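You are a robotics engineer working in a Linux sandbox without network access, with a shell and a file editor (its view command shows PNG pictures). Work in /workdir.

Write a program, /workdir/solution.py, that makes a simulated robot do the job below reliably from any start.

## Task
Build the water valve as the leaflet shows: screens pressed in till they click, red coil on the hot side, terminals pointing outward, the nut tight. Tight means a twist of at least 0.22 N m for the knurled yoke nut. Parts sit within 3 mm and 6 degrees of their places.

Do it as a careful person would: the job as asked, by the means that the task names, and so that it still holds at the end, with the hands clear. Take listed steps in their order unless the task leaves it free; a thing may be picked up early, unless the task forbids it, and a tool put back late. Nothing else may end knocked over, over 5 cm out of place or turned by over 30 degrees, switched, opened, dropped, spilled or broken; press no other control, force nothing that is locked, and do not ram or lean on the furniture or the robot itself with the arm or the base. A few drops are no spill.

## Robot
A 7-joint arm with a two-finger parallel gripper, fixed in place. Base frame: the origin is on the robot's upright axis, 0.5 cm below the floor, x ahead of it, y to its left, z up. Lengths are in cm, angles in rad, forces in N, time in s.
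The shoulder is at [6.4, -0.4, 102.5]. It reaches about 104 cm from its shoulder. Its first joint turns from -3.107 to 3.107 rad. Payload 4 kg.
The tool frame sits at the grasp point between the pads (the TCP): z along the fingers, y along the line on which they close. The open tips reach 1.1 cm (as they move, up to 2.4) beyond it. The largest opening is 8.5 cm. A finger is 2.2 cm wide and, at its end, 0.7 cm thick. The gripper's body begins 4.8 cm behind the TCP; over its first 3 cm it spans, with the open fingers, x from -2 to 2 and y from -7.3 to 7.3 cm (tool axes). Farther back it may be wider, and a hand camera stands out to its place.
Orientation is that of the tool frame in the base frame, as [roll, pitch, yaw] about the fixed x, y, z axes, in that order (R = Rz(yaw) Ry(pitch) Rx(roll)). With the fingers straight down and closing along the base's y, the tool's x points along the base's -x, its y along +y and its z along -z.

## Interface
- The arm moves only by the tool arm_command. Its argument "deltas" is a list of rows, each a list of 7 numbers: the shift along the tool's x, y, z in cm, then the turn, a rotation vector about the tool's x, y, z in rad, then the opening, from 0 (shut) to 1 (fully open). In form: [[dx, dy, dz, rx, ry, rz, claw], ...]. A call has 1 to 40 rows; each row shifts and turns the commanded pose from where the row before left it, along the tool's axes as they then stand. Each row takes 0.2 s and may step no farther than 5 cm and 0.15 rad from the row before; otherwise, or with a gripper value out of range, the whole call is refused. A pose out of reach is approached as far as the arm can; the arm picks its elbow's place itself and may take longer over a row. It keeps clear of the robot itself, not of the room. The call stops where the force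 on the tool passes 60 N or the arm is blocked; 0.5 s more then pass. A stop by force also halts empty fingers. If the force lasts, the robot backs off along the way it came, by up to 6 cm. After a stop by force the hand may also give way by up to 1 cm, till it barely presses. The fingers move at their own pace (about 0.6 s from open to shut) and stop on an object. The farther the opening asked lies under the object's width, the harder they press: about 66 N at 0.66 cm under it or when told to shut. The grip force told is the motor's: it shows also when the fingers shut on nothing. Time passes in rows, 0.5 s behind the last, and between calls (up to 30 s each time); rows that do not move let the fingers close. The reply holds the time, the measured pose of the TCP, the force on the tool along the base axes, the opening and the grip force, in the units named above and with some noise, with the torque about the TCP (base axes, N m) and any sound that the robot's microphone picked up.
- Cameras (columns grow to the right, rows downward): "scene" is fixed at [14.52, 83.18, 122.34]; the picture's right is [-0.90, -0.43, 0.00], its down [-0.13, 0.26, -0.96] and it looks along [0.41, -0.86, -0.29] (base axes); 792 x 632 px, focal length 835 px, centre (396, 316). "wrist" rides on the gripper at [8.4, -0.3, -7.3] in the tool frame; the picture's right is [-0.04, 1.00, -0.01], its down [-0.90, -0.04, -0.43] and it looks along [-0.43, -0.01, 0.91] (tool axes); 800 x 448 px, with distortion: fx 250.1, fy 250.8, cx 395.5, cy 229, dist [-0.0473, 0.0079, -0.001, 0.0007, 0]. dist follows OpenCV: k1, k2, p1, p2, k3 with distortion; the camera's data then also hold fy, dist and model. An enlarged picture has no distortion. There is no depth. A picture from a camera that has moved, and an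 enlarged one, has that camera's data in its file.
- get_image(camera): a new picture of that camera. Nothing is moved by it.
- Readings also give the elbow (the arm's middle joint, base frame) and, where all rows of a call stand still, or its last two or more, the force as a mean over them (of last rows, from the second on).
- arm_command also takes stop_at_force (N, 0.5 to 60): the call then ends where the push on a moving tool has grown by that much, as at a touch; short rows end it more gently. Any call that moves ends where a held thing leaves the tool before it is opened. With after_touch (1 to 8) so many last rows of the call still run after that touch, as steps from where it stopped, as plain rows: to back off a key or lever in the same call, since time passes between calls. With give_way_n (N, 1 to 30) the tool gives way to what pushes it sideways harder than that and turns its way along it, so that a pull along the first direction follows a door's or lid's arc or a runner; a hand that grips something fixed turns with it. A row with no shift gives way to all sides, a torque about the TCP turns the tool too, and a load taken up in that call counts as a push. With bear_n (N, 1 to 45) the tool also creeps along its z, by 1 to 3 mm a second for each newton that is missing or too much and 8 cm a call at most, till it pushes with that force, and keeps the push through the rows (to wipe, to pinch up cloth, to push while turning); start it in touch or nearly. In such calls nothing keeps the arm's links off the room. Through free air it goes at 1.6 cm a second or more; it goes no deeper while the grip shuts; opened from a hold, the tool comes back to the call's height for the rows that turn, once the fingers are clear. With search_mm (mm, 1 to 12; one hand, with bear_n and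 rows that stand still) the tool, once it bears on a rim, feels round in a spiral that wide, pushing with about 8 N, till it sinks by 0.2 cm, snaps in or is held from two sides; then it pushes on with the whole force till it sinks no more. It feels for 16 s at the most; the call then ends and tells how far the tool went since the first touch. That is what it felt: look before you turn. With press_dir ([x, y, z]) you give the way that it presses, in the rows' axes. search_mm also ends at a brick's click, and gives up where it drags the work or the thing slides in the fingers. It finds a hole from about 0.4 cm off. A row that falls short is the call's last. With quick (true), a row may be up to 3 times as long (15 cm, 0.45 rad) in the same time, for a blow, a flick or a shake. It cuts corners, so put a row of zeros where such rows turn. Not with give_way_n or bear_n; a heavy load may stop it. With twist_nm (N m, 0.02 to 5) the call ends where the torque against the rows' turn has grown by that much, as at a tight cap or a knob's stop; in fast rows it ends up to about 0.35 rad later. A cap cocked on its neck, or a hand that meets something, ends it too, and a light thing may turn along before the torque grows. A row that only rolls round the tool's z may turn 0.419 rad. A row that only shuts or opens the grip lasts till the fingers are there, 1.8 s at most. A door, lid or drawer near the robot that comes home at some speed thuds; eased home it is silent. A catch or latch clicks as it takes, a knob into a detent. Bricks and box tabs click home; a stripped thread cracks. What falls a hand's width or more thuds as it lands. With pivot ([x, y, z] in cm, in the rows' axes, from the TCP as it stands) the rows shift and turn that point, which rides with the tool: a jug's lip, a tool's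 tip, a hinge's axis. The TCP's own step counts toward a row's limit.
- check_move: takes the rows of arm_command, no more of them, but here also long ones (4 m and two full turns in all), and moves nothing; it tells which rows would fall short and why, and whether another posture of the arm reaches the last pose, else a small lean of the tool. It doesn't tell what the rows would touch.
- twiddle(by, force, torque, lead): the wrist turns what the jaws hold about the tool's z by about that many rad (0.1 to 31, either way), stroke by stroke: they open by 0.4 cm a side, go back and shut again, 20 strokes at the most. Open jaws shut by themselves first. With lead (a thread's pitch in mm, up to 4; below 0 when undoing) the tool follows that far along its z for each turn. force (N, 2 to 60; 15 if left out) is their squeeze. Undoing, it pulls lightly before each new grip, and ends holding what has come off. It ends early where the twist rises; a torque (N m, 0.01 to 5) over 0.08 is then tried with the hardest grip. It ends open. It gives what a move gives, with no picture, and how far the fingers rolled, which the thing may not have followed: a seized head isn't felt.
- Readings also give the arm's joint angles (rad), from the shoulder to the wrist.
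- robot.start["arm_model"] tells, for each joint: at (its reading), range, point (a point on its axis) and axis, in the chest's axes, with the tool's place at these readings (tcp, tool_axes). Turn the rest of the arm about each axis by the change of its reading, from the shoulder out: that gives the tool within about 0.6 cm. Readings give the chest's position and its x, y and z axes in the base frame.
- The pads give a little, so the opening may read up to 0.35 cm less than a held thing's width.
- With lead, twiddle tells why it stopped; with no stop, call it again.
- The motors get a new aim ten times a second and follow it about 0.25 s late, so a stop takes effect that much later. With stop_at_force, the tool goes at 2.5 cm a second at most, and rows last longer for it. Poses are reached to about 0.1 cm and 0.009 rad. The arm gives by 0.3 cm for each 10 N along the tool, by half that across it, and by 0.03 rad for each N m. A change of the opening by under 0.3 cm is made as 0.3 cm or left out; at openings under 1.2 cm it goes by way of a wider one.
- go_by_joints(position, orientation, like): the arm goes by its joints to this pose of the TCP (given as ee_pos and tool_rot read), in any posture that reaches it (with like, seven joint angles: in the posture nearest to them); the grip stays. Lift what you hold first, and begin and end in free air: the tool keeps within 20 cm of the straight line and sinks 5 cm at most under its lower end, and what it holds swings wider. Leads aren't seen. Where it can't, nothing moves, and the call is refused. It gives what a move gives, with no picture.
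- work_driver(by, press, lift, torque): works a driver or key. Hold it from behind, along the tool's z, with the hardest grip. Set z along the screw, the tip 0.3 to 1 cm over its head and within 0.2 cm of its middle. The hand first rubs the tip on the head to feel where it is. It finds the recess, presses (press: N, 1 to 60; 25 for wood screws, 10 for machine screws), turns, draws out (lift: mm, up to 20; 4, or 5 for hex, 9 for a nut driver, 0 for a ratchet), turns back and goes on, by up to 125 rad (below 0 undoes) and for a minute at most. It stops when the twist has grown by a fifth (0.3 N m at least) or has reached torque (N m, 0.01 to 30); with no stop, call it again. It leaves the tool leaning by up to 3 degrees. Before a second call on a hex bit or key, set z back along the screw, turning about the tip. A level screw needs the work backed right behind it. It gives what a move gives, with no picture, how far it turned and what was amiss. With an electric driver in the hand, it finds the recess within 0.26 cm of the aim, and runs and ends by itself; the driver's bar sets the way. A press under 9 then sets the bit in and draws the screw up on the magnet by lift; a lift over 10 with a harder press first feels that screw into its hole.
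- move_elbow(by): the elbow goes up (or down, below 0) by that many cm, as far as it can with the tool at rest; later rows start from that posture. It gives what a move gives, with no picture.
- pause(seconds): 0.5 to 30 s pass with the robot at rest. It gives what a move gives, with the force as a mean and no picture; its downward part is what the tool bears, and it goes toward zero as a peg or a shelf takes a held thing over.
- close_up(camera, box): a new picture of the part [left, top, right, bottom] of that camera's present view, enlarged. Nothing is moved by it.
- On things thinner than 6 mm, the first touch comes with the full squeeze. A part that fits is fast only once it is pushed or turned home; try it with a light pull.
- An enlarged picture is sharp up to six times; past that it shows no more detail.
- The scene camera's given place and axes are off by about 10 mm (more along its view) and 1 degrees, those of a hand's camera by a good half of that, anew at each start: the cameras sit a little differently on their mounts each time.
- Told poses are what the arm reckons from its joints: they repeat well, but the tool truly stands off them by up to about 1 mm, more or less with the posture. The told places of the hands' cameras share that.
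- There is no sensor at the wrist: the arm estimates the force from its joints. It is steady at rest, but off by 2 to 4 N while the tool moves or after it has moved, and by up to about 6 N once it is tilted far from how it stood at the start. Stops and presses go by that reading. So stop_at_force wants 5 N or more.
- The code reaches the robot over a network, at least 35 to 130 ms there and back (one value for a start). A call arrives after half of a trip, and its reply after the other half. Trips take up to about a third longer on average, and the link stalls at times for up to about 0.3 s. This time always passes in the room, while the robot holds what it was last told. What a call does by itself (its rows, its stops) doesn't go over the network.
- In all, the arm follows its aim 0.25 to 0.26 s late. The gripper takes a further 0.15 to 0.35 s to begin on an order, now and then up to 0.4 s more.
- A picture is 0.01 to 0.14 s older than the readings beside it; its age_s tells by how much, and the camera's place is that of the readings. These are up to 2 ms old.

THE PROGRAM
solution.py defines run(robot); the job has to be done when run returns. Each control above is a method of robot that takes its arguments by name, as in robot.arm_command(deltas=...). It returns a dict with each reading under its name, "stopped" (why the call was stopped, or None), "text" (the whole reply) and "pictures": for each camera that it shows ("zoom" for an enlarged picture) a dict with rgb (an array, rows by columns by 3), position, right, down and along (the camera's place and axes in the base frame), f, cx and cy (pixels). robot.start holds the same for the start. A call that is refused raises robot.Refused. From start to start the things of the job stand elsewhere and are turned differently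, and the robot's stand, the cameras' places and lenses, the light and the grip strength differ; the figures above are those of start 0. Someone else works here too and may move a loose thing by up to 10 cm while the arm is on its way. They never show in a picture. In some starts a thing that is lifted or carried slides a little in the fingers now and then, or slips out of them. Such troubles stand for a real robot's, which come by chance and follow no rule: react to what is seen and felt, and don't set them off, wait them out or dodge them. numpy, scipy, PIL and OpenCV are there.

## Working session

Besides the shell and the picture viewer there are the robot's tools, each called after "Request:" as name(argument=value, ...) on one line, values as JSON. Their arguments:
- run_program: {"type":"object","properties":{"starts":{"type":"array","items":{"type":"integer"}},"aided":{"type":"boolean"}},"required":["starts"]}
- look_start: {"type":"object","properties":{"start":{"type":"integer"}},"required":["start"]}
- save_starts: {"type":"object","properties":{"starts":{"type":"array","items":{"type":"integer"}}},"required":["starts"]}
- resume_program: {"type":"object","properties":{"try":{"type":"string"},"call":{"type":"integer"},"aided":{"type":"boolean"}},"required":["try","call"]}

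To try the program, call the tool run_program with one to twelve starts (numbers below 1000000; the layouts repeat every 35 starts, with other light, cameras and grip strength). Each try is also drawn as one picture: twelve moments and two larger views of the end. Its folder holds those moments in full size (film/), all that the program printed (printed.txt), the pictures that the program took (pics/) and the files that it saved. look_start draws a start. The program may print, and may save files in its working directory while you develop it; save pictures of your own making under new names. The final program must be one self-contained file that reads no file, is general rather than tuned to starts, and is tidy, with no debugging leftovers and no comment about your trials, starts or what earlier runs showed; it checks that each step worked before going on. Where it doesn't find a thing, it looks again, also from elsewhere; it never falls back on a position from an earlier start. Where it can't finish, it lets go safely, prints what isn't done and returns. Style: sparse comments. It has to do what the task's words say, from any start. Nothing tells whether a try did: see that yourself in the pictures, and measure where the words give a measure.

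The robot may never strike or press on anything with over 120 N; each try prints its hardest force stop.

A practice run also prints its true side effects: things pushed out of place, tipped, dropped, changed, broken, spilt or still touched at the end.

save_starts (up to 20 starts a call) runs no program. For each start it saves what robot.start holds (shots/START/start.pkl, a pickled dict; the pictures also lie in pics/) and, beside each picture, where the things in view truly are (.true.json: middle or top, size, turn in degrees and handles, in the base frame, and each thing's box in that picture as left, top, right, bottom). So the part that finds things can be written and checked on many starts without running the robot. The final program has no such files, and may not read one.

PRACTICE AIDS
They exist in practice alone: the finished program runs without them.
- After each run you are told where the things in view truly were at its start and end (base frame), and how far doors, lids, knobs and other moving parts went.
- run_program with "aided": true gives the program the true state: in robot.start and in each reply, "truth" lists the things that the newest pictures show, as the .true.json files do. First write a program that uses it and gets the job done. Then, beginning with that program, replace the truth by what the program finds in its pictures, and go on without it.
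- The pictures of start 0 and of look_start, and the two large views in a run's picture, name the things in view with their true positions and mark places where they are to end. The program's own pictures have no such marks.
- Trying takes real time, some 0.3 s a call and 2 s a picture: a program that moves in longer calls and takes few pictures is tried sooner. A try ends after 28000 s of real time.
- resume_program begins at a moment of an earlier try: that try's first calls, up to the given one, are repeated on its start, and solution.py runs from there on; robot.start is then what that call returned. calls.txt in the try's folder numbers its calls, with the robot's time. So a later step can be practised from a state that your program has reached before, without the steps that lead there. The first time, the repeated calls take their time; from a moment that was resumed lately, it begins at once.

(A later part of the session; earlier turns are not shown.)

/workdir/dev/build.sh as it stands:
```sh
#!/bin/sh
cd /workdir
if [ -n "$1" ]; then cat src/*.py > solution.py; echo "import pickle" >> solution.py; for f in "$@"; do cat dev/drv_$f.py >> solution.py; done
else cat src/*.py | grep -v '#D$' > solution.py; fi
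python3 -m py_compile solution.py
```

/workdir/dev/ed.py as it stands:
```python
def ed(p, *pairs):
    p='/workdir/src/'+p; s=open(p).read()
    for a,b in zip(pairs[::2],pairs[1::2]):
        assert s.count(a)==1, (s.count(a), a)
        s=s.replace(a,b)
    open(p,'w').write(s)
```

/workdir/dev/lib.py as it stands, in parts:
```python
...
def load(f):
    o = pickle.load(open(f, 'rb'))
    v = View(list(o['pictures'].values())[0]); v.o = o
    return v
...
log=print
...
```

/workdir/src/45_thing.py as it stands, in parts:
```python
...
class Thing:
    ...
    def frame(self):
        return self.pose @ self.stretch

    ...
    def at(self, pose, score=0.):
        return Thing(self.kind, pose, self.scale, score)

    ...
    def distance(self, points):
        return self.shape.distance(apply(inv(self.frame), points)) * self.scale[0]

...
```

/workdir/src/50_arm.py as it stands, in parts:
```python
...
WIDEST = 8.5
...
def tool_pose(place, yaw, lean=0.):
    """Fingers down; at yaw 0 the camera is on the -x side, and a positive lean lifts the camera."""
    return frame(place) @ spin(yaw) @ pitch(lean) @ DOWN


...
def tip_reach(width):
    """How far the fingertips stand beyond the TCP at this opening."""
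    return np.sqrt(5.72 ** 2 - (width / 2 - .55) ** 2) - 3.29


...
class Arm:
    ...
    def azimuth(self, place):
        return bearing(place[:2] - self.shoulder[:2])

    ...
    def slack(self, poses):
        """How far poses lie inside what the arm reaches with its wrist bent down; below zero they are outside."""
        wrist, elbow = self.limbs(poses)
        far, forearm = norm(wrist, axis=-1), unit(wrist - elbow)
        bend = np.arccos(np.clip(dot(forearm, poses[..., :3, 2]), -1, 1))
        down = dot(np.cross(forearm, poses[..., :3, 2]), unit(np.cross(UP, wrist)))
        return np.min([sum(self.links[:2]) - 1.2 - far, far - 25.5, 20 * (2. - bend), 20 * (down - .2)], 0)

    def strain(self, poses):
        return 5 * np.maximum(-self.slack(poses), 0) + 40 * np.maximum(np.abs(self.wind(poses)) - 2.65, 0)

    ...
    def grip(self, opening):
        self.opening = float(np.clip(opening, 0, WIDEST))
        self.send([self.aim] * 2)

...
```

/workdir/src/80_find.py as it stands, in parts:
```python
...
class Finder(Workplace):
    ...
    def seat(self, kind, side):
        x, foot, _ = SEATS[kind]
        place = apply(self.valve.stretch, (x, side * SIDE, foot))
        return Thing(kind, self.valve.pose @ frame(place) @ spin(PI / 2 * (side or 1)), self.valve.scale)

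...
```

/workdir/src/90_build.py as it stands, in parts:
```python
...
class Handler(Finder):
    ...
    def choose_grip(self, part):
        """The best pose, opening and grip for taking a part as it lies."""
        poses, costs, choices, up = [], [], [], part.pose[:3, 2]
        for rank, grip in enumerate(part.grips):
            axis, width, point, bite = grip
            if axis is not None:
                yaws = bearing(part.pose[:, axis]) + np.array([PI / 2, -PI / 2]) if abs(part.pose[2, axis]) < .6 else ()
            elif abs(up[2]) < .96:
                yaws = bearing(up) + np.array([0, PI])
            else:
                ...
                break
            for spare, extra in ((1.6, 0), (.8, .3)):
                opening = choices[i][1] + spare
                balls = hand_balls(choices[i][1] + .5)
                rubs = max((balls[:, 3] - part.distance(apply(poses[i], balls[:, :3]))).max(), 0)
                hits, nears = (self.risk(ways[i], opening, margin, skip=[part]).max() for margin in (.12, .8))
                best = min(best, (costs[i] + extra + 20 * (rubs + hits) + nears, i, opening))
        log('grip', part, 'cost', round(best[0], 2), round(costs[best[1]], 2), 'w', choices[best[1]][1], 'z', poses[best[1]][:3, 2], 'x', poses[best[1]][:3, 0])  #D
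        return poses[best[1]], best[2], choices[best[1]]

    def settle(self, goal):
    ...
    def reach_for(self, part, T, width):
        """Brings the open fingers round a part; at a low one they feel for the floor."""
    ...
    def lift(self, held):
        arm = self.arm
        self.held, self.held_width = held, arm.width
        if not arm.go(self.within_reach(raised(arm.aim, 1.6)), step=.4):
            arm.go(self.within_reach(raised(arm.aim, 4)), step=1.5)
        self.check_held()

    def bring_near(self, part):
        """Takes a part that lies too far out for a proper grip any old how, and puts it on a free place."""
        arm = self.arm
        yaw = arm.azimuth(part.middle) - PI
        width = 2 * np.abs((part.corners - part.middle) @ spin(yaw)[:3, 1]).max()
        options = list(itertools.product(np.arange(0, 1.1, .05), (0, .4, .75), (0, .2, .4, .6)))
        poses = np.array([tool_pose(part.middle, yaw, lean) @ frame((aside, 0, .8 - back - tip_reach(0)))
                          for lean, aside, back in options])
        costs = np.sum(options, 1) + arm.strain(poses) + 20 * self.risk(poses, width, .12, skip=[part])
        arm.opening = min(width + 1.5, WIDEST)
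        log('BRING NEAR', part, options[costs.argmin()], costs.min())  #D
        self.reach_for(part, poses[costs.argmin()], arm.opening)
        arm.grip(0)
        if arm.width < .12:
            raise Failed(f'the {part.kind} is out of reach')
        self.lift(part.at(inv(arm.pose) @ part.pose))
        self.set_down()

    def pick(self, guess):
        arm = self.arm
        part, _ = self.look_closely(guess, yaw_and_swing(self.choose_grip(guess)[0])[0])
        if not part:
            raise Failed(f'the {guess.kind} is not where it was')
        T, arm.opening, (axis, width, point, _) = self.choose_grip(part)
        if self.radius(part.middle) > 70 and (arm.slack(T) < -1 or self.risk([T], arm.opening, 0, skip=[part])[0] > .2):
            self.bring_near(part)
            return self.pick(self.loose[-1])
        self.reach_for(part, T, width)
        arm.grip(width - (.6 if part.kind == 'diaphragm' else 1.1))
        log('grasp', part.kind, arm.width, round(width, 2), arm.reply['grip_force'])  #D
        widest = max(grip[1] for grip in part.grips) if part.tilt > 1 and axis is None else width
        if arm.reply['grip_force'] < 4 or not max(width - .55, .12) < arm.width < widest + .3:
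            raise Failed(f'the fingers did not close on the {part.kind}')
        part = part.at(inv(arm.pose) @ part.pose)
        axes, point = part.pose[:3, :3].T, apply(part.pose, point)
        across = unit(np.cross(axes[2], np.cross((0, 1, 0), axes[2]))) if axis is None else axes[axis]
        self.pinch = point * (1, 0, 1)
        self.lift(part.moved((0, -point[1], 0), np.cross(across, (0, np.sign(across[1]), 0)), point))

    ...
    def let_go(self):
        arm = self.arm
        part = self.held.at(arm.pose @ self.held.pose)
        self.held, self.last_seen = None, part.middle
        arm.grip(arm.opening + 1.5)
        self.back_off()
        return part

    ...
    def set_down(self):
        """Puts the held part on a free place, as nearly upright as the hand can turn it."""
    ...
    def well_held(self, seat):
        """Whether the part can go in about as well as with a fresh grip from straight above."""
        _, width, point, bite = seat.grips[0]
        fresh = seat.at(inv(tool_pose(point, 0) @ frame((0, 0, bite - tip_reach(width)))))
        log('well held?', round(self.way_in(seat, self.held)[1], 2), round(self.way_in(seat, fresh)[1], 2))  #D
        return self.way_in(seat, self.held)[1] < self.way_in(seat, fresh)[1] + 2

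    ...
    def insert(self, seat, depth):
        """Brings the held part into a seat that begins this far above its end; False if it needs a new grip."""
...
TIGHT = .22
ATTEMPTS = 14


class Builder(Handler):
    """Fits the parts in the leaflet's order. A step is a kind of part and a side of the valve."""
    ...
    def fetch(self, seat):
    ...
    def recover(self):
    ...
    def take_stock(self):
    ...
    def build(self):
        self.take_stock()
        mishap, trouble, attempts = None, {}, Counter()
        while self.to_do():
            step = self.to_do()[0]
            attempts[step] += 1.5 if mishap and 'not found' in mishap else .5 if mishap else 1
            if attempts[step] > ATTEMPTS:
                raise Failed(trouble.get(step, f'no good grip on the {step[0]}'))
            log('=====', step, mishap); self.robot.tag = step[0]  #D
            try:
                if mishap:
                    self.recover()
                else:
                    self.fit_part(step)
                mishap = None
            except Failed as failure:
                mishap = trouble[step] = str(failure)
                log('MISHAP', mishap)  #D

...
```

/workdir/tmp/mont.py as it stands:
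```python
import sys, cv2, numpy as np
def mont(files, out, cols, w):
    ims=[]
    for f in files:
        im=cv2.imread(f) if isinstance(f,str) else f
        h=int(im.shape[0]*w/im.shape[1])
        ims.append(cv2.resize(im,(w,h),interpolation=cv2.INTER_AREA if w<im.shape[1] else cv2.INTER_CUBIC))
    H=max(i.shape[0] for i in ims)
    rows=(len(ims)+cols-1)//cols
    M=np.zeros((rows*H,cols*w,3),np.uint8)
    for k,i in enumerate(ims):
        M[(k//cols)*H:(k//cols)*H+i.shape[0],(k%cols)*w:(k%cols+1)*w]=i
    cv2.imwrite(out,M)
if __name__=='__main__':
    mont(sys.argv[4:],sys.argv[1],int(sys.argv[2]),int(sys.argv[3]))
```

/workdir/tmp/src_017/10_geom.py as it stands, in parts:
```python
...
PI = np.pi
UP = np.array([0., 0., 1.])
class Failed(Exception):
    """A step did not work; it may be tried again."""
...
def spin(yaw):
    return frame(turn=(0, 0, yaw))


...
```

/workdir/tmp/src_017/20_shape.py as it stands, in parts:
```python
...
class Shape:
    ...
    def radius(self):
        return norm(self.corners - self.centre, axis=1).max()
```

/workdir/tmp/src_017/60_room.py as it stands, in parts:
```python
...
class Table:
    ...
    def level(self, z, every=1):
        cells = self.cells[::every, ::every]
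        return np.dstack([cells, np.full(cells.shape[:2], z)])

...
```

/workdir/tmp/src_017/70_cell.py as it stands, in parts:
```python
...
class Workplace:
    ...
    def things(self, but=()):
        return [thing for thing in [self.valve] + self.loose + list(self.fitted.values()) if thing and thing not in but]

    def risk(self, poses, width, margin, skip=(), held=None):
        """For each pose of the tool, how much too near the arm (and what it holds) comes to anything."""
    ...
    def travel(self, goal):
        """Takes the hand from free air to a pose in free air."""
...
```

```bash
cd /workdir; grep -v "PIC\|^guess" runs/022_start1058/log.txt | awk '/^=====/{f=1} f' | cut -c1-260 | head -120
```

```text
===== ('diaphragm', 1) None
grip diaphragm0:0.53@[56.6  1.2 74.7] cost 1.5 0.4 w 1.2747530073610198 z [ 0.  0. -1.] x [1.    0.024 0.   ]
# 137 arm_com 20  534.0 [56.57, 1.16, 83.76] F [-0.2, -0.9, -0.5] Tz -0.08 w 5.52 0.0 q7 1.765 el 135
# 139 arm_com 17  538.2 [56.61, 1.11, 83.77] F [0.4, -0.8, 0.9] Tz -0.01 w 5.52 0.0 q7 0.216 el 135
close diaphragm0:0.53@[56.6  1.2 74.7] -> [diaphragm0:0.18@[56.6  1.4 74.7], diaphragm109:0.21@[56.2 -0.4 74.5]] diaphragm1:0.20@[56.6  1.4 74.6]
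MISHAP the diaphragm is not where it was
===== ('diaphragm', 1) the diaphragm is not where it was
# 141 arm_com 3  540.5 [56.6, 1.13, 83.79] F [0.4, -0.7, 1.0] Tz -0.02 w 5.52 0.1 q7 0.218 el 135
# 142 arm_com 2  541.9 [56.6, 1.13, 83.79] F [0.5, -0.7, 1.1] Tz -0.02 w 6.52 0.2 q7 0.218 el 135
# 143 arm_com 6  543.7 [56.6, 1.17, 88.26] F [0.7, -0.5, 1.1] Tz -0.08 w 6.52 0.0 q7 0.194 el 136
# 144 arm_com 10  546.5 [64.91, 0.52, 88.59] F [1.7, -1.6, 2.0] Tz -0.06 w 5.52 0.0 q7 1.18 el 132
# 146 arm_com 11  549.5 [64.8, 0.56, 88.68] F [0.2, -0.7, -0.7] Tz -0.03 w 5.52 0.0 q7 2.311 el 132
seated? ('diaphragm', 1) 0.29 [0.045 0.024 0.002]
askew? diaphragm8:0.44@[64.8  0.7 78.2] [-0.048  0.154  0.557]
===== ('diaphragm', 1) None
# 148 arm_com 17  555.5 [53.57, 45.13, 112.06] F [1.0, -1.0, 0.0] Tz 0.07 w 8.52 0.0 q7 0.005 el 139
# 150 arm_com 6  557.5 [59.37, 28.57, 112.08] F [0.8, -2.3, -1.4] Tz 0.13 w 8.52 0.0 q7 0.047 el 142
# 152 arm_com 6  559.6 [70.02, 14.83, 111.95] F [0.7, -1.2, -0.2] Tz 0.17 w 8.52 0.1 q7 0.075 el 139
# 154 arm_com 6  561.7 [66.65, -2.4, 112.08] F [1.2, -0.2, -0.7] Tz -0.05 w 8.52 0.1 q7 0.108 el 141
# 156 arm_com 6  563.8 [68.65, -19.78, 112.12] F [0.0, -0.7, 0.4] Tz 0.05 w 8.52 0.0 q7 0.141 el 139
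# 158 arm_com 6  565.9 [57.06, -32.87, 112.15] F [0.7, -0.8, 0.0] Tz 0.04 w 8.52 0.1 q7 0.162 el 141
# 160 arm_com 6  567.9 [49.81, -48.93, 111.99] F [0.4, -1.2, -0.1] Tz 0.02 w 8.52 0.0 q7 0.204 el 138
# 162 arm_com 7  570.0 [32.85, -33.14, 112.0] F [-0.6, -0.8, 0.9] Tz 0.02 w 8.52 0.0 q7 -0.063 el 144
# 164 arm_com 6  572.0 [39.74, -16.72, 112.04] F [0.1, -0.7, -0.4] Tz 0.0 w 8.52 0.0 q7 -0.106 el 144
# 166 arm_com 6  574.1 [48.68, -1.6, 111.95] F [0.3, -1.9, 0.0] Tz 0.1 w 8.52 0.1 q7 -0.017 el 145
# 168 arm_com 6  576.1 [40.82, 14.25, 112.0] F [1.3, -2.2, 0.3] Tz 0.05 w 8.52 0.1 q7 0.026 el 144
# 170 arm_com 6  578.1 [35.26, 31.05, 111.98] F [0.1, -1.9, -0.1] Tz 0.02 w 8.52 0.0 q7 0.019 el 144
# 172 arm_com 11  582.1 [65.33, 10.11, 107.96] F [0.4, -1.7, 0.2] Tz 0.04 w 8.52 0.0 q7 0.012 el 141
# 174 arm_com 8  584.9 [41.6, 0.67, 107.96] F [0.1, -1.4, -0.4] Tz 0.01 w 8.52 0.1 q7 -0.033 el 144
# 176 arm_com 10  588.1 [63.36, -26.31, 107.85] F [0.5, -0.2, -1.0] Tz -0.15 w 8.52 0.1 q7 0.148 el 140
# 178 arm_com 7  590.9 [67.55, -46.16, 107.9] F [0.0, -0.8, -0.1] Tz -0.13 w 8.52 0.1 q7 0.089 el 129
# 180 arm_com 16  595.4 [81.93, 10.46, 107.84] F [0.6, -0.9, 1.1] Tz 0.05 w 8.52 0.0 q7 0.056 el 129
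SURVEY [rack0:0.88@[66.3 20.  74.4], plunger0:0.84@[68.  18.5 75.5], plunger0:0.86@[64.5 21.6 75.5], yoke0:0.90@[ 59.  -29.7  74.3], blue coil0:0.91@[57.6 22.3 75.1], nut0:0.87@[ 51.9 -13.7  75. ], guide0:0.99@[52.4 25.2 76.5], red coil0:0.87@[55.2 -4.6 75.1],
grip diaphragm109:0.77@[99.3 12.  74.7] cost 90.62 90.18 w 2.379538947073904 z [ 0.248 -0.192 -0.95 ] x [-0.001  0.98  -0.199]
# 182 arm_com 23  602.6 [89.4, 14.16, 85.0] F [-2.9, 0.3, 7.9] Tz -0.14 w 5.52 0.0 q7 0.675 el 121
# 184 arm_com 7  605.0 [89.56, 13.64, 84.1] F [-1.5, -2.6, 1.9] Tz 0.2 w 5.52 0.0 q7 0.97 el 121
close diaphragm109:0.77@[99.3 12.  74.7] -> [diaphragm109:0.74@[99.3 12.  74.6], diaphragm109:0.63@[99.7 12.3 74.7], diaphragm109:0.61@[99.5 12.  74.7]] diaphragm111:0.75@[99.4 12.  74.5]
grip diaphragm109:0.74@[99.3 12.  74.6] cost 92.63 90.06 w 2.379538947073904 z [ 0.243 -0.108 -0.964] x [ 0.045  0.994 -0.1  ]
BRING NEAR diaphragm109:0.74@[99.3 12.  74.6] (np.float64(0.8), 0.4, 0.6) 75.81118698120117
# 186 arm_com 38  614.8 [95.56, 11.33, 99.74] F [3.7, -2.8, 3.4] Tz 0.3 w 3.92 0.0 q7 0.061 el 124 stops so far: 1, the hardest at 70 N stopped in row 36: the force on the tool passed its limit at 70 N (the readings are from after the stop); the commanded pose
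MISHAP stopped in row 36: the force on the tool passed its limit at 70 N (the readings are from after the stop); the commanded pose is now the measured one
===== ('diaphragm', 1) stopped in row 36: the force on the tool passed its limit at 70 N (the readings are from after the stop); the commanded pose is now the measured one
# 187 arm_com 3  616.0 [95.74, 11.32, 99.8] F [4.7, -3.1, 3.2] Tz 0.29 w 3.92 0.5 q7 0.065 el 125 stops so far: 1, the hardest at 70 N
# 188 arm_com 2  617.2 [95.76, 11.33, 99.8] F [4.2, -2.9, 2.6] Tz 0.34 w 4.92 0.0 q7 0.066 el 125 stops so far: 1, the hardest at 70 N
# 189 arm_com 6  619.0 [92.24, 10.91, 102.69] F [1.6, -1.8, -0.4] Tz 0.19 w 4.92 0.1 q7 0.073 el 129 stops so far: 1, the hardest at 70 N
===== ('diaphragm', 1) None
grip diaphragm109:0.74@[99.3 12.  74.6] cost 92.63 90.06 w 2.379538947073904 z [ 0.243 -0.108 -0.964] x [ 0.045  0.994 -0.1  ]
# 190 arm_com 40  628.9 [89.58, 13.98, 98.3] F [1.6, -2.0, 0.9] Tz 0.06 w 5.52 0.1 q7 0.546 el 127 stops so far: 1, the hardest at 70 N
# 191 arm_com 5  630.5 [89.57, 13.76, 84.41] F [0.9, -1.7, -0.7] Tz 0.03 w 5.52 0.1 q7 0.332 el 122 stops so far: 1, the hardest at 70 N
# 193 arm_com 7  632.9 [89.59, 13.79, 84.34] F [1.8, -1.7, 0.1] Tz -0.08 w 5.52 0.2 q7 0.665 el 122 stops so far: 1, the hardest at 70 N
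close diaphragm109:0.74@[99.3 12.  74.6] -> [diaphragm109:0.74@[99.3 12.1 74.6], diaphragm110:0.64@[99.7 12.3 74.7], diaphragm110:0.62@[99.8 12.2 74.6]] diaphragm114:0.79@[99.2 12.1 74.7]
grip diaphragm109:0.74@[99.3 12.1 74.6] cost 92.01 89.08 w 2.379538947073904 z [ 0.243 -0.107 -0.964] x [ 0.044  0.994 -0.1  ]
BRING NEAR diaphragm109:0.74@[99.3 12.1 74.6] (np.float64(0.8), 0.4, 0.6) 75.21369690895081
# 195 arm_com 37  642.4 [95.08, 11.24, 99.9] F [3.4, -2.5, 1.0] Tz 0.3 w 3.92 0.0 q7 -0.122 el 125 stops so far: 2, the hardest at 71 N stopped in row 35: the force on the tool passed its limit at 71 N (the readings are from after the stop); the commanded pose
MISHAP stopped in row 35: the force on the tool passed its limit at 71 N (the readings are from after the stop); the commanded pose is now the measured one
===== ('diaphragm', 1) stopped in row 35: the force on the tool passed its limit at 71 N (the readings are from after the stop); the commanded pose is now the measured one
# 196 arm_com 3  643.6 [95.16, 11.13, 100.02] F [0.4, -3.7, -1.1] Tz 0.32 w 3.92 0.1 q7 -0.136 el 125 stops so far: 2, the hardest at 71 N
# 197 arm_com 2  645.0 [95.16, 11.14, 100.03] F [0.2, -3.6, -1.0] Tz 0.32 w 4.92 0.1 q7 -0.136 el 125 stops so far: 2, the hardest at 71 N
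# 198 arm_com 6  646.9 [91.79, 10.77, 102.91] F [1.6, -2.5, 0.2] Tz 0.32 w 4.92 0.0 q7 -0.161 el 129 stops so far: 2, the hardest at 71 N
===== ('diaphragm', 1) None
grip diaphragm109:0.74@[99.3 12.1 74.6] cost 92.01 89.08 w 2.379538947073904 z [ 0.243 -0.107 -0.964] x [ 0.044  0.994 -0.1  ]
# 199 arm_com 40  656.7 [89.4, 14.05, 101.89] F [-0.1, -3.0, 0.3] Tz 0.33 w 5.52 0.0 q7 0.469 el 127 stops so far: 2, the hardest at 71 N
# 200 arm_com 6  658.5 [89.43, 14.1, 84.41] F [0.7, -3.2, -0.6] Tz 0.37 w 5.52 0.0 q7 0.101 el 122 stops so far: 2, the hardest at 71 N
# 202 arm_com 7  660.9 [89.39, 14.08, 84.48] F [1.1, -3.0, 1.0] Tz 0.07 w 5.52 0.1 q7 0.466 el 122 stops so far: 2, the hardest at 71 N
close diaphragm109:0.74@[99.3 12.1 74.6] -> [diaphragm109:0.73@[99.3 12.1 74.6], diaphragm110:0.65@[99.7 12.3 74.7], diaphragm110:0.65@[99.7 12.3 74.7]] diaphragm114:0.81@[99.2 12.1 74.7]
grip diaphragm114:0.81@[99.2 12.1 74.7] cost 89.83 89.29 w 2.379538947073904 z [ 0.255 -0.182 -0.95 ] x [-0.042  0.979 -0.199]
BRING NEAR diaphragm114:0.81@[99.2 12.1 74.7] (np.float64(0.8), 0, 0.6) 74.19322924613954
# 204 arm_com 40  671.6 [68.22, 8.1, 108.76] F [0.0, -4.8, -0.5] Tz 0.34 w 4.04 0.0 q7 -0.188 el 143 stops so far: 2, the hardest at 71 N
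# 205 arm_com 16  675.0 [95.33, 11.51, 99.51] F [5.1, -0.8, 2.9] Tz 0.12 w 4.04 0.1 q7 -0.106 el 124 stops so far: 3, the hardest at 75 N stopped in row 13: the force on the tool passed its limit at 75 N (the readings are from after the stop); the commanded po
MISHAP stopped in row 13: the force on the tool passed its limit at 75 N (the readings are from after the stop); the commanded pose is now the measured one
===== ('diaphragm', 1) stopped in row 13: the force on the tool passed its limit at 75 N (the readings are from after the stop); the commanded pose is now the measured one
# 206 arm_com 3  676.3 [95.5, 11.49, 99.71] F [1.4, -2.5, 2.1] Tz 0.23 w 4.04 0.1 q7 -0.126 el 124 stops so far: 3, the hardest at 75 N
# 207 arm_com 2  678.1 [95.48, 11.49, 99.68] F [0.4, -3.2, 1.7] Tz 0.3 w 5.04 0.0 q7 -0.126 el 124 stops so far: 3, the hardest at 75 N
# 208 arm_com 6  679.9 [92.06, 11.14, 102.67] F [1.3, -2.5, -0.4] Tz 0.31 w 5.04 0.0 q7 -0.154 el 129 stops so far: 3, the hardest at 75 N
===== ('diaphragm', 1) None
grip diaphragm114:0.81@[99.2 12.1 74.7] cost 89.83 89.29 w 2.379538947073904 z [ 0.255 -0.182 -0.95 ] x [-0.042  0.979 -0.199]
# 209 arm_com 40  689.7 [89.55, 13.96, 101.87] F [0.8, -1.7, -1.1] Tz 0.15 w 5.52 0.0 q7 0.553 el 127 stops so far: 3, the hardest at 75 N
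# 210 arm_com 6  691.5 [89.52, 14.05, 84.52] F [-1.2, -1.5, -0.6] Tz 0.17 w 5.52 0.0 q7 0.195 el 122 stops so far: 3, the hardest at 75 N
# 212 arm_com 3  693.2 [89.5, 14.03, 84.53] F [0.0, -2.2, -0.6] Tz 0.24 w 5.52 0.1 q7 0.276 el 122 stops so far: 3, the hardest at 75 N
close diaphragm114:0.81@[99.2 12.1 74.7] -> [diaphragm114:0.78@[99.3 12.1 74.6], diaphragm110:0.68@[99.7 12.3 74.7], diaphragm179:0.57@[99.  12.6 74.6]] diaphragm114:0.78@[99.3 12.  74.5]
grip diaphragm114:0.78@[99.3 12.1 74.6] cost 90.0 89.46 w 2.379538947073904 z [ 0.255 -0.182 -0.95 ] x [-0.041  0.979 -0.199]
BRING NEAR diaphragm114:0.78@[99.3 12.1 74.6] (np.float64(0.8), 0.4, 0.6) 75.1897632598877
# 214 arm_com 35  701.9 [94.49, 11.18, 99.59] F [1.4, -2.6, -0.2] Tz 0.23 w 4.04 0.0 q7 -0.283 el 124 stops so far: 4, the hardest at 76 N stopped in row 33: the force on the tool passed its limit at 76 N (the readings are from after the stop); the commanded p
MISHAP stopped in row 33: the force on the tool passed its limit at 76 N (the readings are from after the stop); the commanded pose is now the measured one
===== ('diaphragm', 1) stopped in row 33: the force on the tool passed its limit at 76 N (the readings are from after the stop); the commanded pose is now the measured one
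# 215 arm_com 3  703.1 [94.67, 11.2, 100.29] F [0.5, -4.1, 0.4] Tz 0.39 w 4.04 0.1 q7 -0.309 el 125 stops so far: 4, the hardest at 76 N
# 216 arm_com 2  704.5 [94.67, 11.19, 100.29] F [0.5, -4.2, 0.4] Tz 0.4 w 5.04 0.1 q7 -0.309 el 125 stops so far: 4, the hardest at 76 N
# 217 arm_com 6  706.3 [91.31, 10.82, 103.23] F [1.6, -2.4, -0.1] Tz 0.06 w 5.04 0.2 q7 -0.356 el 129 stops so far: 4, the hardest at 76 N
===== ('diaphragm', 1) None
grip diaphragm114:0.78@[99.3 12.1 74.6] cost 90.0 89.46 w 2.379538947073904 z [ 0.255 -0.182 -0.95 ] x [-0.041  0.979 -0.199]
# 218 arm_com 40  716.4 [89.44, 14.01, 105.45] F [1.0, -1.6, 0.7] Tz 0.0 w 5.52 0.4 q7 0.585 el 126 stops so far: 4, the hardest at 76 N
# 219 arm_com 7  718.5 [89.24, 14.06, 84.8] F [-3.7, -2.3, 6.9] Tz 0.17 w 5.52 0.0 q7 0.117 el 120 stops so far: 4, the hardest at 76 N
# 221 arm_com 3  720.1 [89.61, 14.04, 84.39] F [-3.2, -2.2, 6.3] Tz 0.22 w 5.52 0.0 q7 0.204 el 120 stops so far: 4, the hardest at 76 N
close diaphragm114:0.78@[99.3 12.1 74.6] -> [diaphragm114:0.78@[99.3 12.1 74.6], diaphragm110:0.66@[99.7 12.3 74.6], diaphragm109:0.66@[99.7 12.3 74.7]] diaphragm114:0.78@[99.3 12.1 74.5]
grip diaphragm114:0.78@[99.3 12.1 74.6] cost 90.19 89.66 w 2.379538947073904 z [ 0.254 -0.183 -0.95 ] x [-0.036  0.979 -0.199]
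BRING NEAR diaphragm114:0.78@[99.3 12.1 74.6] (np.float64(0.8), 0.4, 0.6) 75.33903951644898
# 223 arm_com 35  728.8 [94.67, 11.16, 99.51] F [1.1, -1.0, 2.0] Tz 0.06 w 4.0 0.1 q7 -0.332 el 122 stops so far: 5, the hardest at 76 N stopped in row 32: the force on the tool passed its limit at 69 N (the readings are from after the stop); the commanded pos
MISHAP stopped in row 32: the force on the tool passed its limit at 69 N (the readings are from after the stop); the commanded pose is now the measured one
===== ('diaphragm', 1) stopped in row 32: the force on the tool passed its limit at 69 N (the readings are from after the stop); the commanded pose is now the measured one
# 224 arm_com 3  730.0 [94.91, 11.05, 99.75] F [-0.2, -2.8, 0.0] Tz 0.18 w 4.04 0.1 q7 -0.382 el 123 stops so far: 5, the hardest at 76 N
# 225 arm_com 2  731.4 [94.91, 11.05, 99.76] F [-0.1, -2.7, 0.0] Tz 0.18 w 5.0 0.0 q7 -0.382 el 123 stops so far: 5, the hardest at 76 N
# 226 arm_com 6  733.2 [91.5, 10.58, 102.71] F [1.1, -2.8, -1.2] Tz 0.35 w 5.04 0.1 q7 -0.452 el 127 stops so far: 5, the hardest at 76 N
===== ('diaphragm', 1) None
grip diaphragm114:0.78@[99.3 12.1 74.6] cost 90.19 89.66 w 2.379538947073904 z [ 0.254 -0.183 -0.95 ] x [-0.036  0.979 -0.199]
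# 227 arm_com 40  745.2 [89.48, 14.01, 101.8] F [0.8, -2.2, -0.7] Tz 0.19 w 5.52 0.1 q7 1.091 el 126 stops so far: 5, the hardest at 76 N
# 228 arm_com 6  747.1 [89.49, 14.09, 84.65] F [-2.6, -2.1, 4.4] Tz 0.16 w 5.52 0.1 q7 1.052 el 120 stops so far: 5, the hardest at 76 N
# 230 arm_com 22  752.5 [54.95, 8.42, 111.75] F [1.0, -2.2, 0.5] Tz 0.14 w 5.52 0.0 q7 0.269 el 144 stops so far: 5, the hardest at 76 N
# 231 go_by_j 0 {'position': [54.94086645573835, 8.511305133463887, 111.95977335056803], 'orientation': [3.141592653589793, -0.44999999999999996, 0.16714809239564166], 'like': [0.17211888580504464, 0.3, 0.0, 1.0, 0.0, 1.4, -0.008131157399114956]} 759.5 [54.94,
# 232 arm_com 23  764.8 [89.34, 14.13, 84.46] F [-0.6, -2.8, 3.2] Tz 0.13 w 5.52 0.1 q7 0.321 el 122 stops so far: 5, the hardest at 76 N
close diaphragm114:0.78@[99.3 12.1 74.6] -> [diaphragm114:0.67@[99.3 12.  74.5], diaphragm110:0.65@[99.9 12.1 74.6], diaphragm109:0.60@[99.9 12.1 74.6]] diaphragm114:0.69@[99.5 11.9 74.4]
grip diaphragm114:0.67@[99.3 12.  74.5] cost 90.89 89.92 w 2.379538947073904 z [ 0.255 -0.183 -0.95 ] x [-0.039  0.979 -0.199]
BRING NEAR diaphragm114:0.67@[99.3 12.  74.5] (np.float64(0.8), 0.4, 0.6) 76.05814213752747
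# 234 arm_com 35  773.7 [94.84, 11.0, 99.49] F [3.9, -1.0, 0.8] Tz 0.18 w 4.04 0.0 q7 -0.208 el 124 stops so far: 6, the hardest at 76 N stopped in row 33: the force on the tool passed its limit at 74 N (the readings are from after the stop); the commanded pos
MISHAP stopped in row 33: the force on the tool passed its limit at 74 N (the readings are from after the stop); the commanded pose is now the measured one
===== ('diaphragm', 1) stopped in row 33: the force on the tool passed its limit at 74 N (the readings are from after the stop); the commanded pose is now the measured one
# 235 arm_com 3  774.9 [94.93, 10.92, 99.64] F [3.3, -1.3, 1.3] Tz 0.2 w 4.0 0.0 q7 -0.232 el 124 stops so far: 6, the hardest at 76 N
# 236 arm_com 2  776.4 [94.91, 10.93, 99.59] F [3.2, -2.2, 2.7] Tz 0.34 w 5.0 0.0 q7 -0.229 el 124 stops so far: 6, the hardest at 76 N
# 237 arm_com 6  778.2 [91.55, 10.5, 102.52] F [1.5, -2.4, 0.2] Tz 0.22 w 5.0 0.0 q7 -0.274 el 129 stops so far: 6, the hardest at 76 N
===== ('diaphragm', 1) None
grip diaphragm114:0.67@[99.3 12.  74.5] cost 90.89 89.92 w 2.379538947073904 z [ 0.255 -0.183 -0.95 ] x [-0.039  0.979 -0.199]
```

View /workdir/runs/022_start1058/film.png

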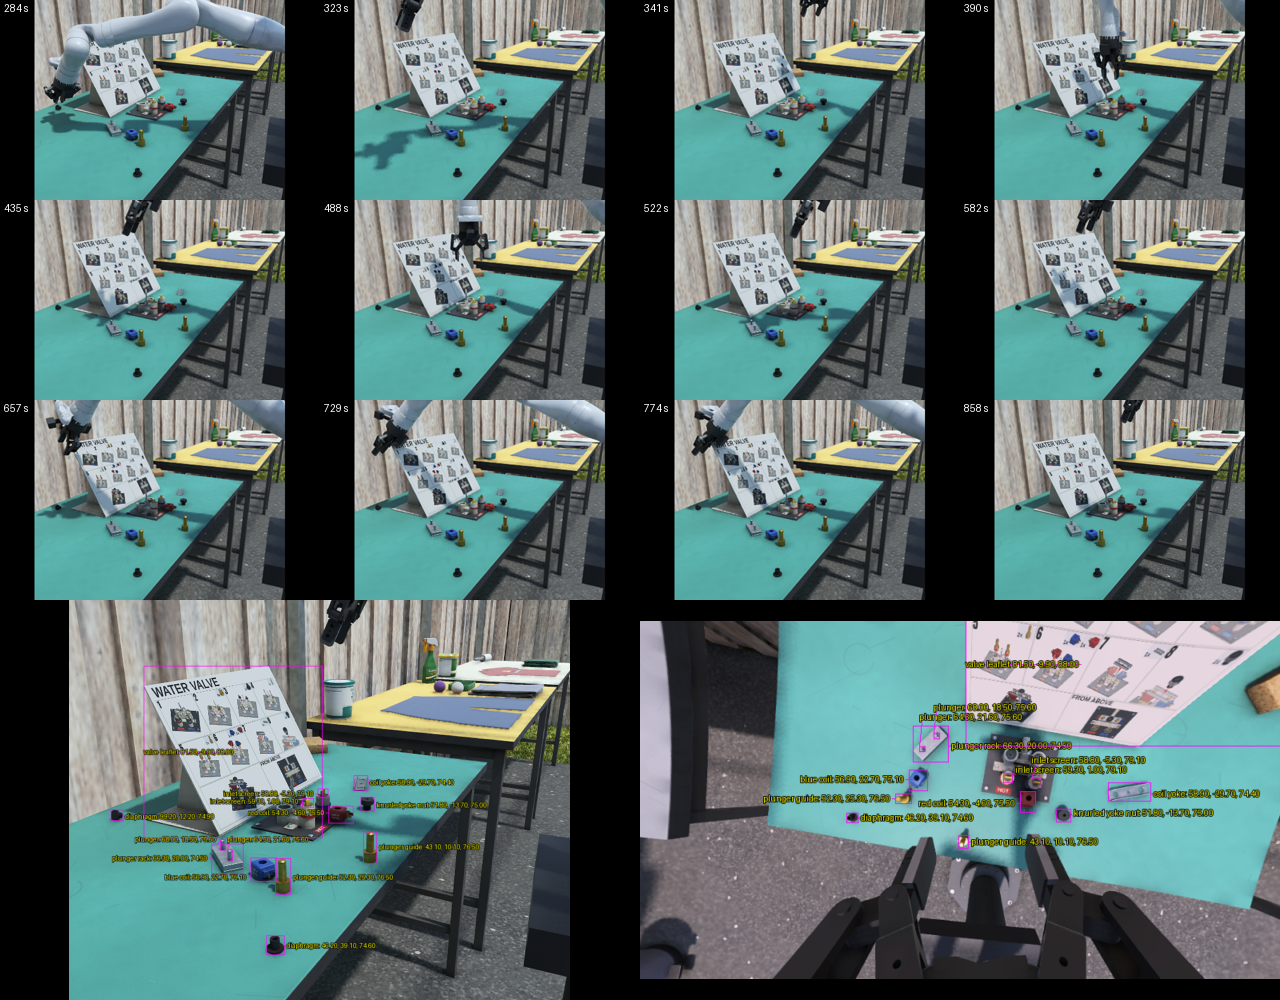

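```bash
cd /workdir && python3 - <<'E'
import sys; sys.path.insert(0,'dev')
from ed import ed
s=open('src/90_build.py').read()
a=s.index('    def bring_near'); b=s.index('    def pick(self')
s=s[:a]+s[b:]
open('src/90_build.py','w').write(s)
ed('src/90_build.py',
'''        """The best pose, opening and grip for taking a part as it lies."""''',
'''        """The best pose, opening and grip for taking a part as it lies; no grip if it lies too far out for one."""''',
'''        return poses[best[1]], best[2], choices[best[1]]
''','''        _, i, opening = best
        if self.radius(part.middle) > 70:
            if self.arm.slack(poses[i]) < -1 or self.risk([poses[i]], opening, 0, skip=[part])[0] > .2:
                return self.rough_grip(part)
        return poses[i], opening, choices[i]

    def rough_grip(self, part):
        """Any hold on a far part that will do for bringing it nearer."""
        outward = self.arm.azimuth(part.middle) - PI
        options = list(itertools.product((0, .25, -.25, .5, -.5), np.arange(0, 1.1, .05), (0, .4, .75), (0, .2, .4, .6)))
        poses = np.array([tool_pose(part.middle, outward + turn, lean) @ frame((aside, 0, .8 - back - tip_reach(0)))
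                          for turn, lean, aside, back in options])
        widths = 2 * np.abs(poses[:, :3, 1] @ (part.corners - part.middle).T).max(1)
        costs = np.abs(options).sum(1) + self.arm.strain(poses) + 20 * self.risk(poses, min(widths[0], WIDEST), .12, skip=[part])
        costs += 3 * np.maximum(widths + 1 - WIDEST, 0)
        i = costs.argmin()
        log('ROUGH GRIP', part, options[i], widths[i], costs[i])  #D
        if costs[i] > 20:
            raise Failed(f'the {part.kind} is out of reach')
        return poses[i], min(widths[i] + 1.5, WIDEST), None
''',
'''        T, arm.opening, (axis, width, point, _) = self.choose_grip(part)
        if self.radius(part.middle) > 70 and (arm.slack(T) < -1 or self.risk([T], arm.opening, 0, skip=[part])[0] > .2):
            self.bring_near(part)
            return self.pick(self.loose[-1])
''','''        T, arm.opening, grip = self.choose_grip(part)
        if not grip:
            self.bring_near(part, T)
            return self.pick(self.loose[-1])
        axis, width, point, _ = grip
''',
'''    def pick(self, guess):''','''    def bring_near(self, part, T):
        arm = self.arm
        self.reach_for(part, T, arm.opening)
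        arm.grip(0)
        if arm.width < .12:
            raise Failed(f'the fingers did not close on the {part.kind}')
        self.lift(part.at(inv(arm.pose) @ part.pose))
        self.set_down()

    def pick(self, guess):''',
'''            attempts[step] += 1.5 if mishap and 'not found' in mishap else .5 if mishap else 1
''','''            attempts[step] += .5 + sum(more for words, more in GRAVE.items() if words in mishap) if mishap else 1
''',
'''ATTEMPTS = 14
''','''ATTEMPTS = 14
GRAVE = {'not found': 1, 'passed its limit': 4}
''')
E
cat > dev/drv_far.py <<'E'
def _far(self):
    self.take_stock()
    rng = np.random.default_rng(int(self.table.z * 1000))
    for kind in rng.permutation(['guide', 'diaphragm', 'yoke', 'screen', 'nut', 'red coil'])[:4]:
        kind = str(kind); seat = self.seat(kind, 1 if kind not in ('yoke', 'nut') else 0); arm = self.arm
        try:
            log('===== FAR', kind); self.robot.tag = kind
            self.fetch(seat)
            places, room = self.table.level(self.table.z, 5).reshape(-1, 3), self.table.bare[::5, ::5].ravel()
            ok = (np.abs(self.radius(places) - 81) < 3) & (room > 4)
            ok &= np.min([t.distance(places) for t in self.things()], 0) > 5
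            places, room = places[ok], room[ok]
            if not len(places):
                log('no far place'); self.set_down(); return
            roll = rng.uniform(-1, 1)
            poses = np.array([tool_pose(p + 5 * UP, arm.azimuth(p) - PI + .5 * roll, .7) @ spin(roll * (kind in ('yoke', 'red coil'))) for p in places])
            cost = arm.strain(poses) + 20 * self.risk(poses, 5, 2.) - .3 * np.minimum(room, 12)
            log('far cost', cost.min())
            if cost.min() > 5:
                log('no far place'); self.set_down(); return
            self.travel(poses[cost.argmin()])
            self.let_go()
        except Failed as f:
            log('MISHAP (setup)', f); self.recover()
        for _ in range(5):
            try:
                self.fetch(seat)
                good = self.well_held(seat)
                self.set_down()
                if good:
                    log('RECOVERED', kind); break
            except Failed as f:
                log('MISHAP', f); self.recover()
Builder.build = _far
E
dev/build.sh log far main; cat dev/lib.py | head -60; python3 - <<'E'
import pickle, json, numpy as np, glob
for s in range(35):
    t=json.load(open(glob.glob(f'/workdir/shots/{s}/pics/*scene*.true.json')[0]))
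    if isinstance(t,dict): t=t.get('things',t)
    try: print(s, round(max(np.hypot(x['centre'][0]-6.2,x['centre'][1]) for x in t if 'leaflet' not in x['name'])), end=' | ')
    except Exception as e: print(e); break
E
```

```text
import glob, pickle, sys, json, os
exec(compile(''.join(open(f).read() for f in sorted(glob.glob(os.environ.get('SRC','/workdir/src')+'/*.py'))), 'all_src', 'exec'))
sys.path.insert(0, '/workdir/tmp')
from mont import mont
np.set_printoptions(suppress=True, linewidth=200, precision=3)
def load(f):
    o = pickle.load(open(f, 'rb'))
    v = View(list(o['pictures'].values())[0]); v.o = o
    return v
def draw(items, views=None):
    ims = {}
    for v, s, M, c in items:
        im = ims.setdefault(id(v), v.rgb[:, :, ::-1].copy())
        for u in outline(v, s, M, c)[1]:
            cv2.circle(im, tuple(int(a) for a in np.round(u * 16)), 14, (255, 0, 255), -1, cv2.LINE_AA, 4)
    return list(ims.values())
def tri(obs):
    A = np.zeros((3, 3)); b = np.zeros(3)
    for v, uv in obs:
        d = unit(v.on_level(uv, 0) - v.pose[:3, 3]); P = np.eye(3) - np.outer(d, d); A += P; b += P @ v.pose[:3, 3]
    return np.linalg.solve(A, b)
def truth(s):
    T = {}
    for c in ('scene', 'wrist'):
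        for t in json.load(open(f'/workdir/shots/{s}/pics/000_{c}.true.json'))['things']: T[(t['name'], tuple(t['centre']))] = t
    return list(T.values())
def table_z(s): return float(np.median([t['foot_top_z'][0] for t in truth(s)]))
class Fake:
    def __init__(s, run):
        s.start = pickle.load(open(run + '/start.pkl', 'rb')); s.start['pictures'] = {'wrist': rawpic(run + '/pics/000_wrist.png')}
def rawpic(f):
    return dict(json.load(open(f[:-4] + '.json')), rgb=cv2.imread(f)[:, :, ::-1])
def pics(run, w=None):
    P = pickle.load(open(run + '/pics.pkl', 'rb')); F = sorted(glob.glob(run + '/pics/*.png'), key=lambda f: int(os.path.basename(f).split('_')[0]))[2:]
    assert len(P) == len(F), (len(P), len(F))
    V = []
    for p, f in zip(P, F):
        v = View(rawpic(f)); v.__dict__.update(p); v.file = f; V.append(v)
        if w is not None:
            v.pose = v.told @ w.fix
            if v.dist.any(): v.open = open_sight(v, w.mount, v.width)
    return V
NOM={'coil yoke':(8.8,2.6,1.1),'diaphragm':(2.2,2.2,1.7),'plunger':(.66,.66,2.8),'plunger guide':(2.2,2.2,5.5),'red coil':(4.5,2.8,2.6),'inlet screen':(1.98,1.98,2.),'knurled yoke nut':(2.8,2.8,2.5)}
def true_scale(s):
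    lo=np.zeros(2); hi=np.ones(2)*9
    for t in truth(s):
        if t['name'] in NOM and t['tilt']<3:
            for k,j in ((0,0),(1,2)):
                lo[k]=max(lo[k],(t['size'][j]-.05)/NOM[t['name']][j]); hi[k]=min(hi[k],(t['size'][j]+.05)/NOM[t['name']][j])
    return (lo+hi)/2,(hi-lo)/2
def calibrated(s,n='008'):
    run=f'/workdir/runs/{n}_start{s}'; w=Workplace(Fake(run)); w.fix,pose,sc=pickle.load(open(run+'/cal.pkl','rb')); w.valve=Thing('valve',pose,sc); w.table.z=pose[2,3]
    return w,pics(run,w)
KN={'plunger guide':'guide','coil yoke':'yoke','inlet screen':'screen','knurled yoke nut':'nut','plunger rack':'rack'}
def short(t): return f"{t.kind[:5]}{round(np.degrees(t.tilt))}:{t.score:.2f}"+(f"({t.parts[0]:.2f},{t.parts[1]:.2f})" if hasattr(t,'parts') else '')
log=print
def builder(s,n):
    w0,V=calibrated(s,n); w=Builder(w0.robot); w.fix,w.valve=w0.fix,w0.valve; w.table.z=w0.table.z
    for v in V:
        if not v.dist.any(): v.covers=[(finger_cover(v.width), inv(w.mount))]
0 73 | 1 78 | 2 74 | 3 70 | 4 77 | 5 75 | 6 72 | 7 66 | 8 88 | 9 81 | 10 72 | 11 77 | 12 71 | 13 78 | 14 74 | 15 80 | 16 63 | 17 72 | 18 78 | 19 81 | 20 68 | 21 70 | 22 81 | 23 72 | 24 76 | 25 74 | 26 65 | 27 67 | 28 75 | 29 87 | 30 62 | 31 69 | 32 78 | 33 74 | 34 81 | Traceback (most recent call last):
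  File "<stdin>", line 7, in <module>
  File "/workdir/dev/ed.py", line 2, in ed
    p='/workdir/src/'+p; s=open(p).read()
                           ~~~~^^^
FileNotFoundError: [Errno 2] No such file or directory: '/workdir/src/src/90_build.py'
```

```bash
cd /workdir && python3 - <<'E'
import sys; sys.path.insert(0,'dev')
from ed import ed
ed('90_build.py',
'''        """The best pose, opening and grip for taking a part as it lies."""''',
'''        """The best pose, opening and grip for taking a part as it lies; no grip if it lies too far out for one."""''',
'''        return poses[best[1]], best[2], choices[best[1]]
''','''        _, i, opening = best
        if self.radius(part.middle) > 70:
            if self.arm.slack(poses[i]) < -1 or self.risk([poses[i]], opening, 0, skip=[part])[0] > .2:
                return self.rough_grip(part)
        return poses[i], opening, choices[i]

    def rough_grip(self, part):
        """Any hold on a far part that will do for bringing it nearer."""
        outward = self.arm.azimuth(part.middle) - PI
        options = list(itertools.product((0, .25, -.25, .5, -.5), np.arange(0, 1.1, .05), (0, .4, .75), (0, .2, .4, .6)))
        poses = np.array([tool_pose(part.middle, outward + turn, lean) @ frame((aside, 0, .8 - back - tip_reach(0)))
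                          for turn, lean, aside, back in options])
        widths = 2 * np.abs(poses[:, :3, 1] @ (part.corners - part.middle).T).max(1)
        costs = np.abs(options).sum(1) + self.arm.strain(poses) + 3 * np.maximum(widths + 1 - WIDEST, 0)
        costs += 20 * self.risk(poses, min(widths[0], WIDEST), .12, skip=[part])
        i = costs.argmin()
        log('ROUGH GRIP', part, options[i], widths[i], costs[i])  #D
        if costs[i] > 20:
            raise Failed(f'the {part.kind} is out of reach')
        return poses[i], min(widths[i] + 1.5, WIDEST), None
''',
'''        T, arm.opening, (axis, width, point, _) = self.choose_grip(part)
        if self.radius(part.middle) > 70 and (arm.slack(T) < -1 or self.risk([T], arm.opening, 0, skip=[part])[0] > .2):
            self.bring_near(part)
            return self.pick(self.loose[-1])
''','''        T, arm.opening, grip = self.choose_grip(part)
        if not grip:
            self.bring_near(part, T)
            return self.pick(self.loose[-1])
        axis, width, point, _ = grip
''',
'''    def pick(self, guess):''','''    def bring_near(self, part, T):
        arm = self.arm
        self.reach_for(part, T, arm.opening)
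        arm.grip(0)
        if arm.width < .12:
            raise Failed(f'the fingers did not close on the {part.kind}')
        self.lift(part.at(inv(arm.pose) @ part.pose))
        self.set_down()

    def pick(self, guess):''',
'''            attempts[step] += 1.5 if mishap and 'not found' in mishap else .5 if mishap else 1
''','''            attempts[step] += .5 + sum(more for words, more in GRAVE.items() if words in mishap) if mishap else 1
''',
'''ATTEMPTS = 14
''','''ATTEMPTS = 14
GRAVE = {'not found': 1, 'passed its limit': 4}
''')
E
dev/build.sh log far main
```

```text
(no output)
```

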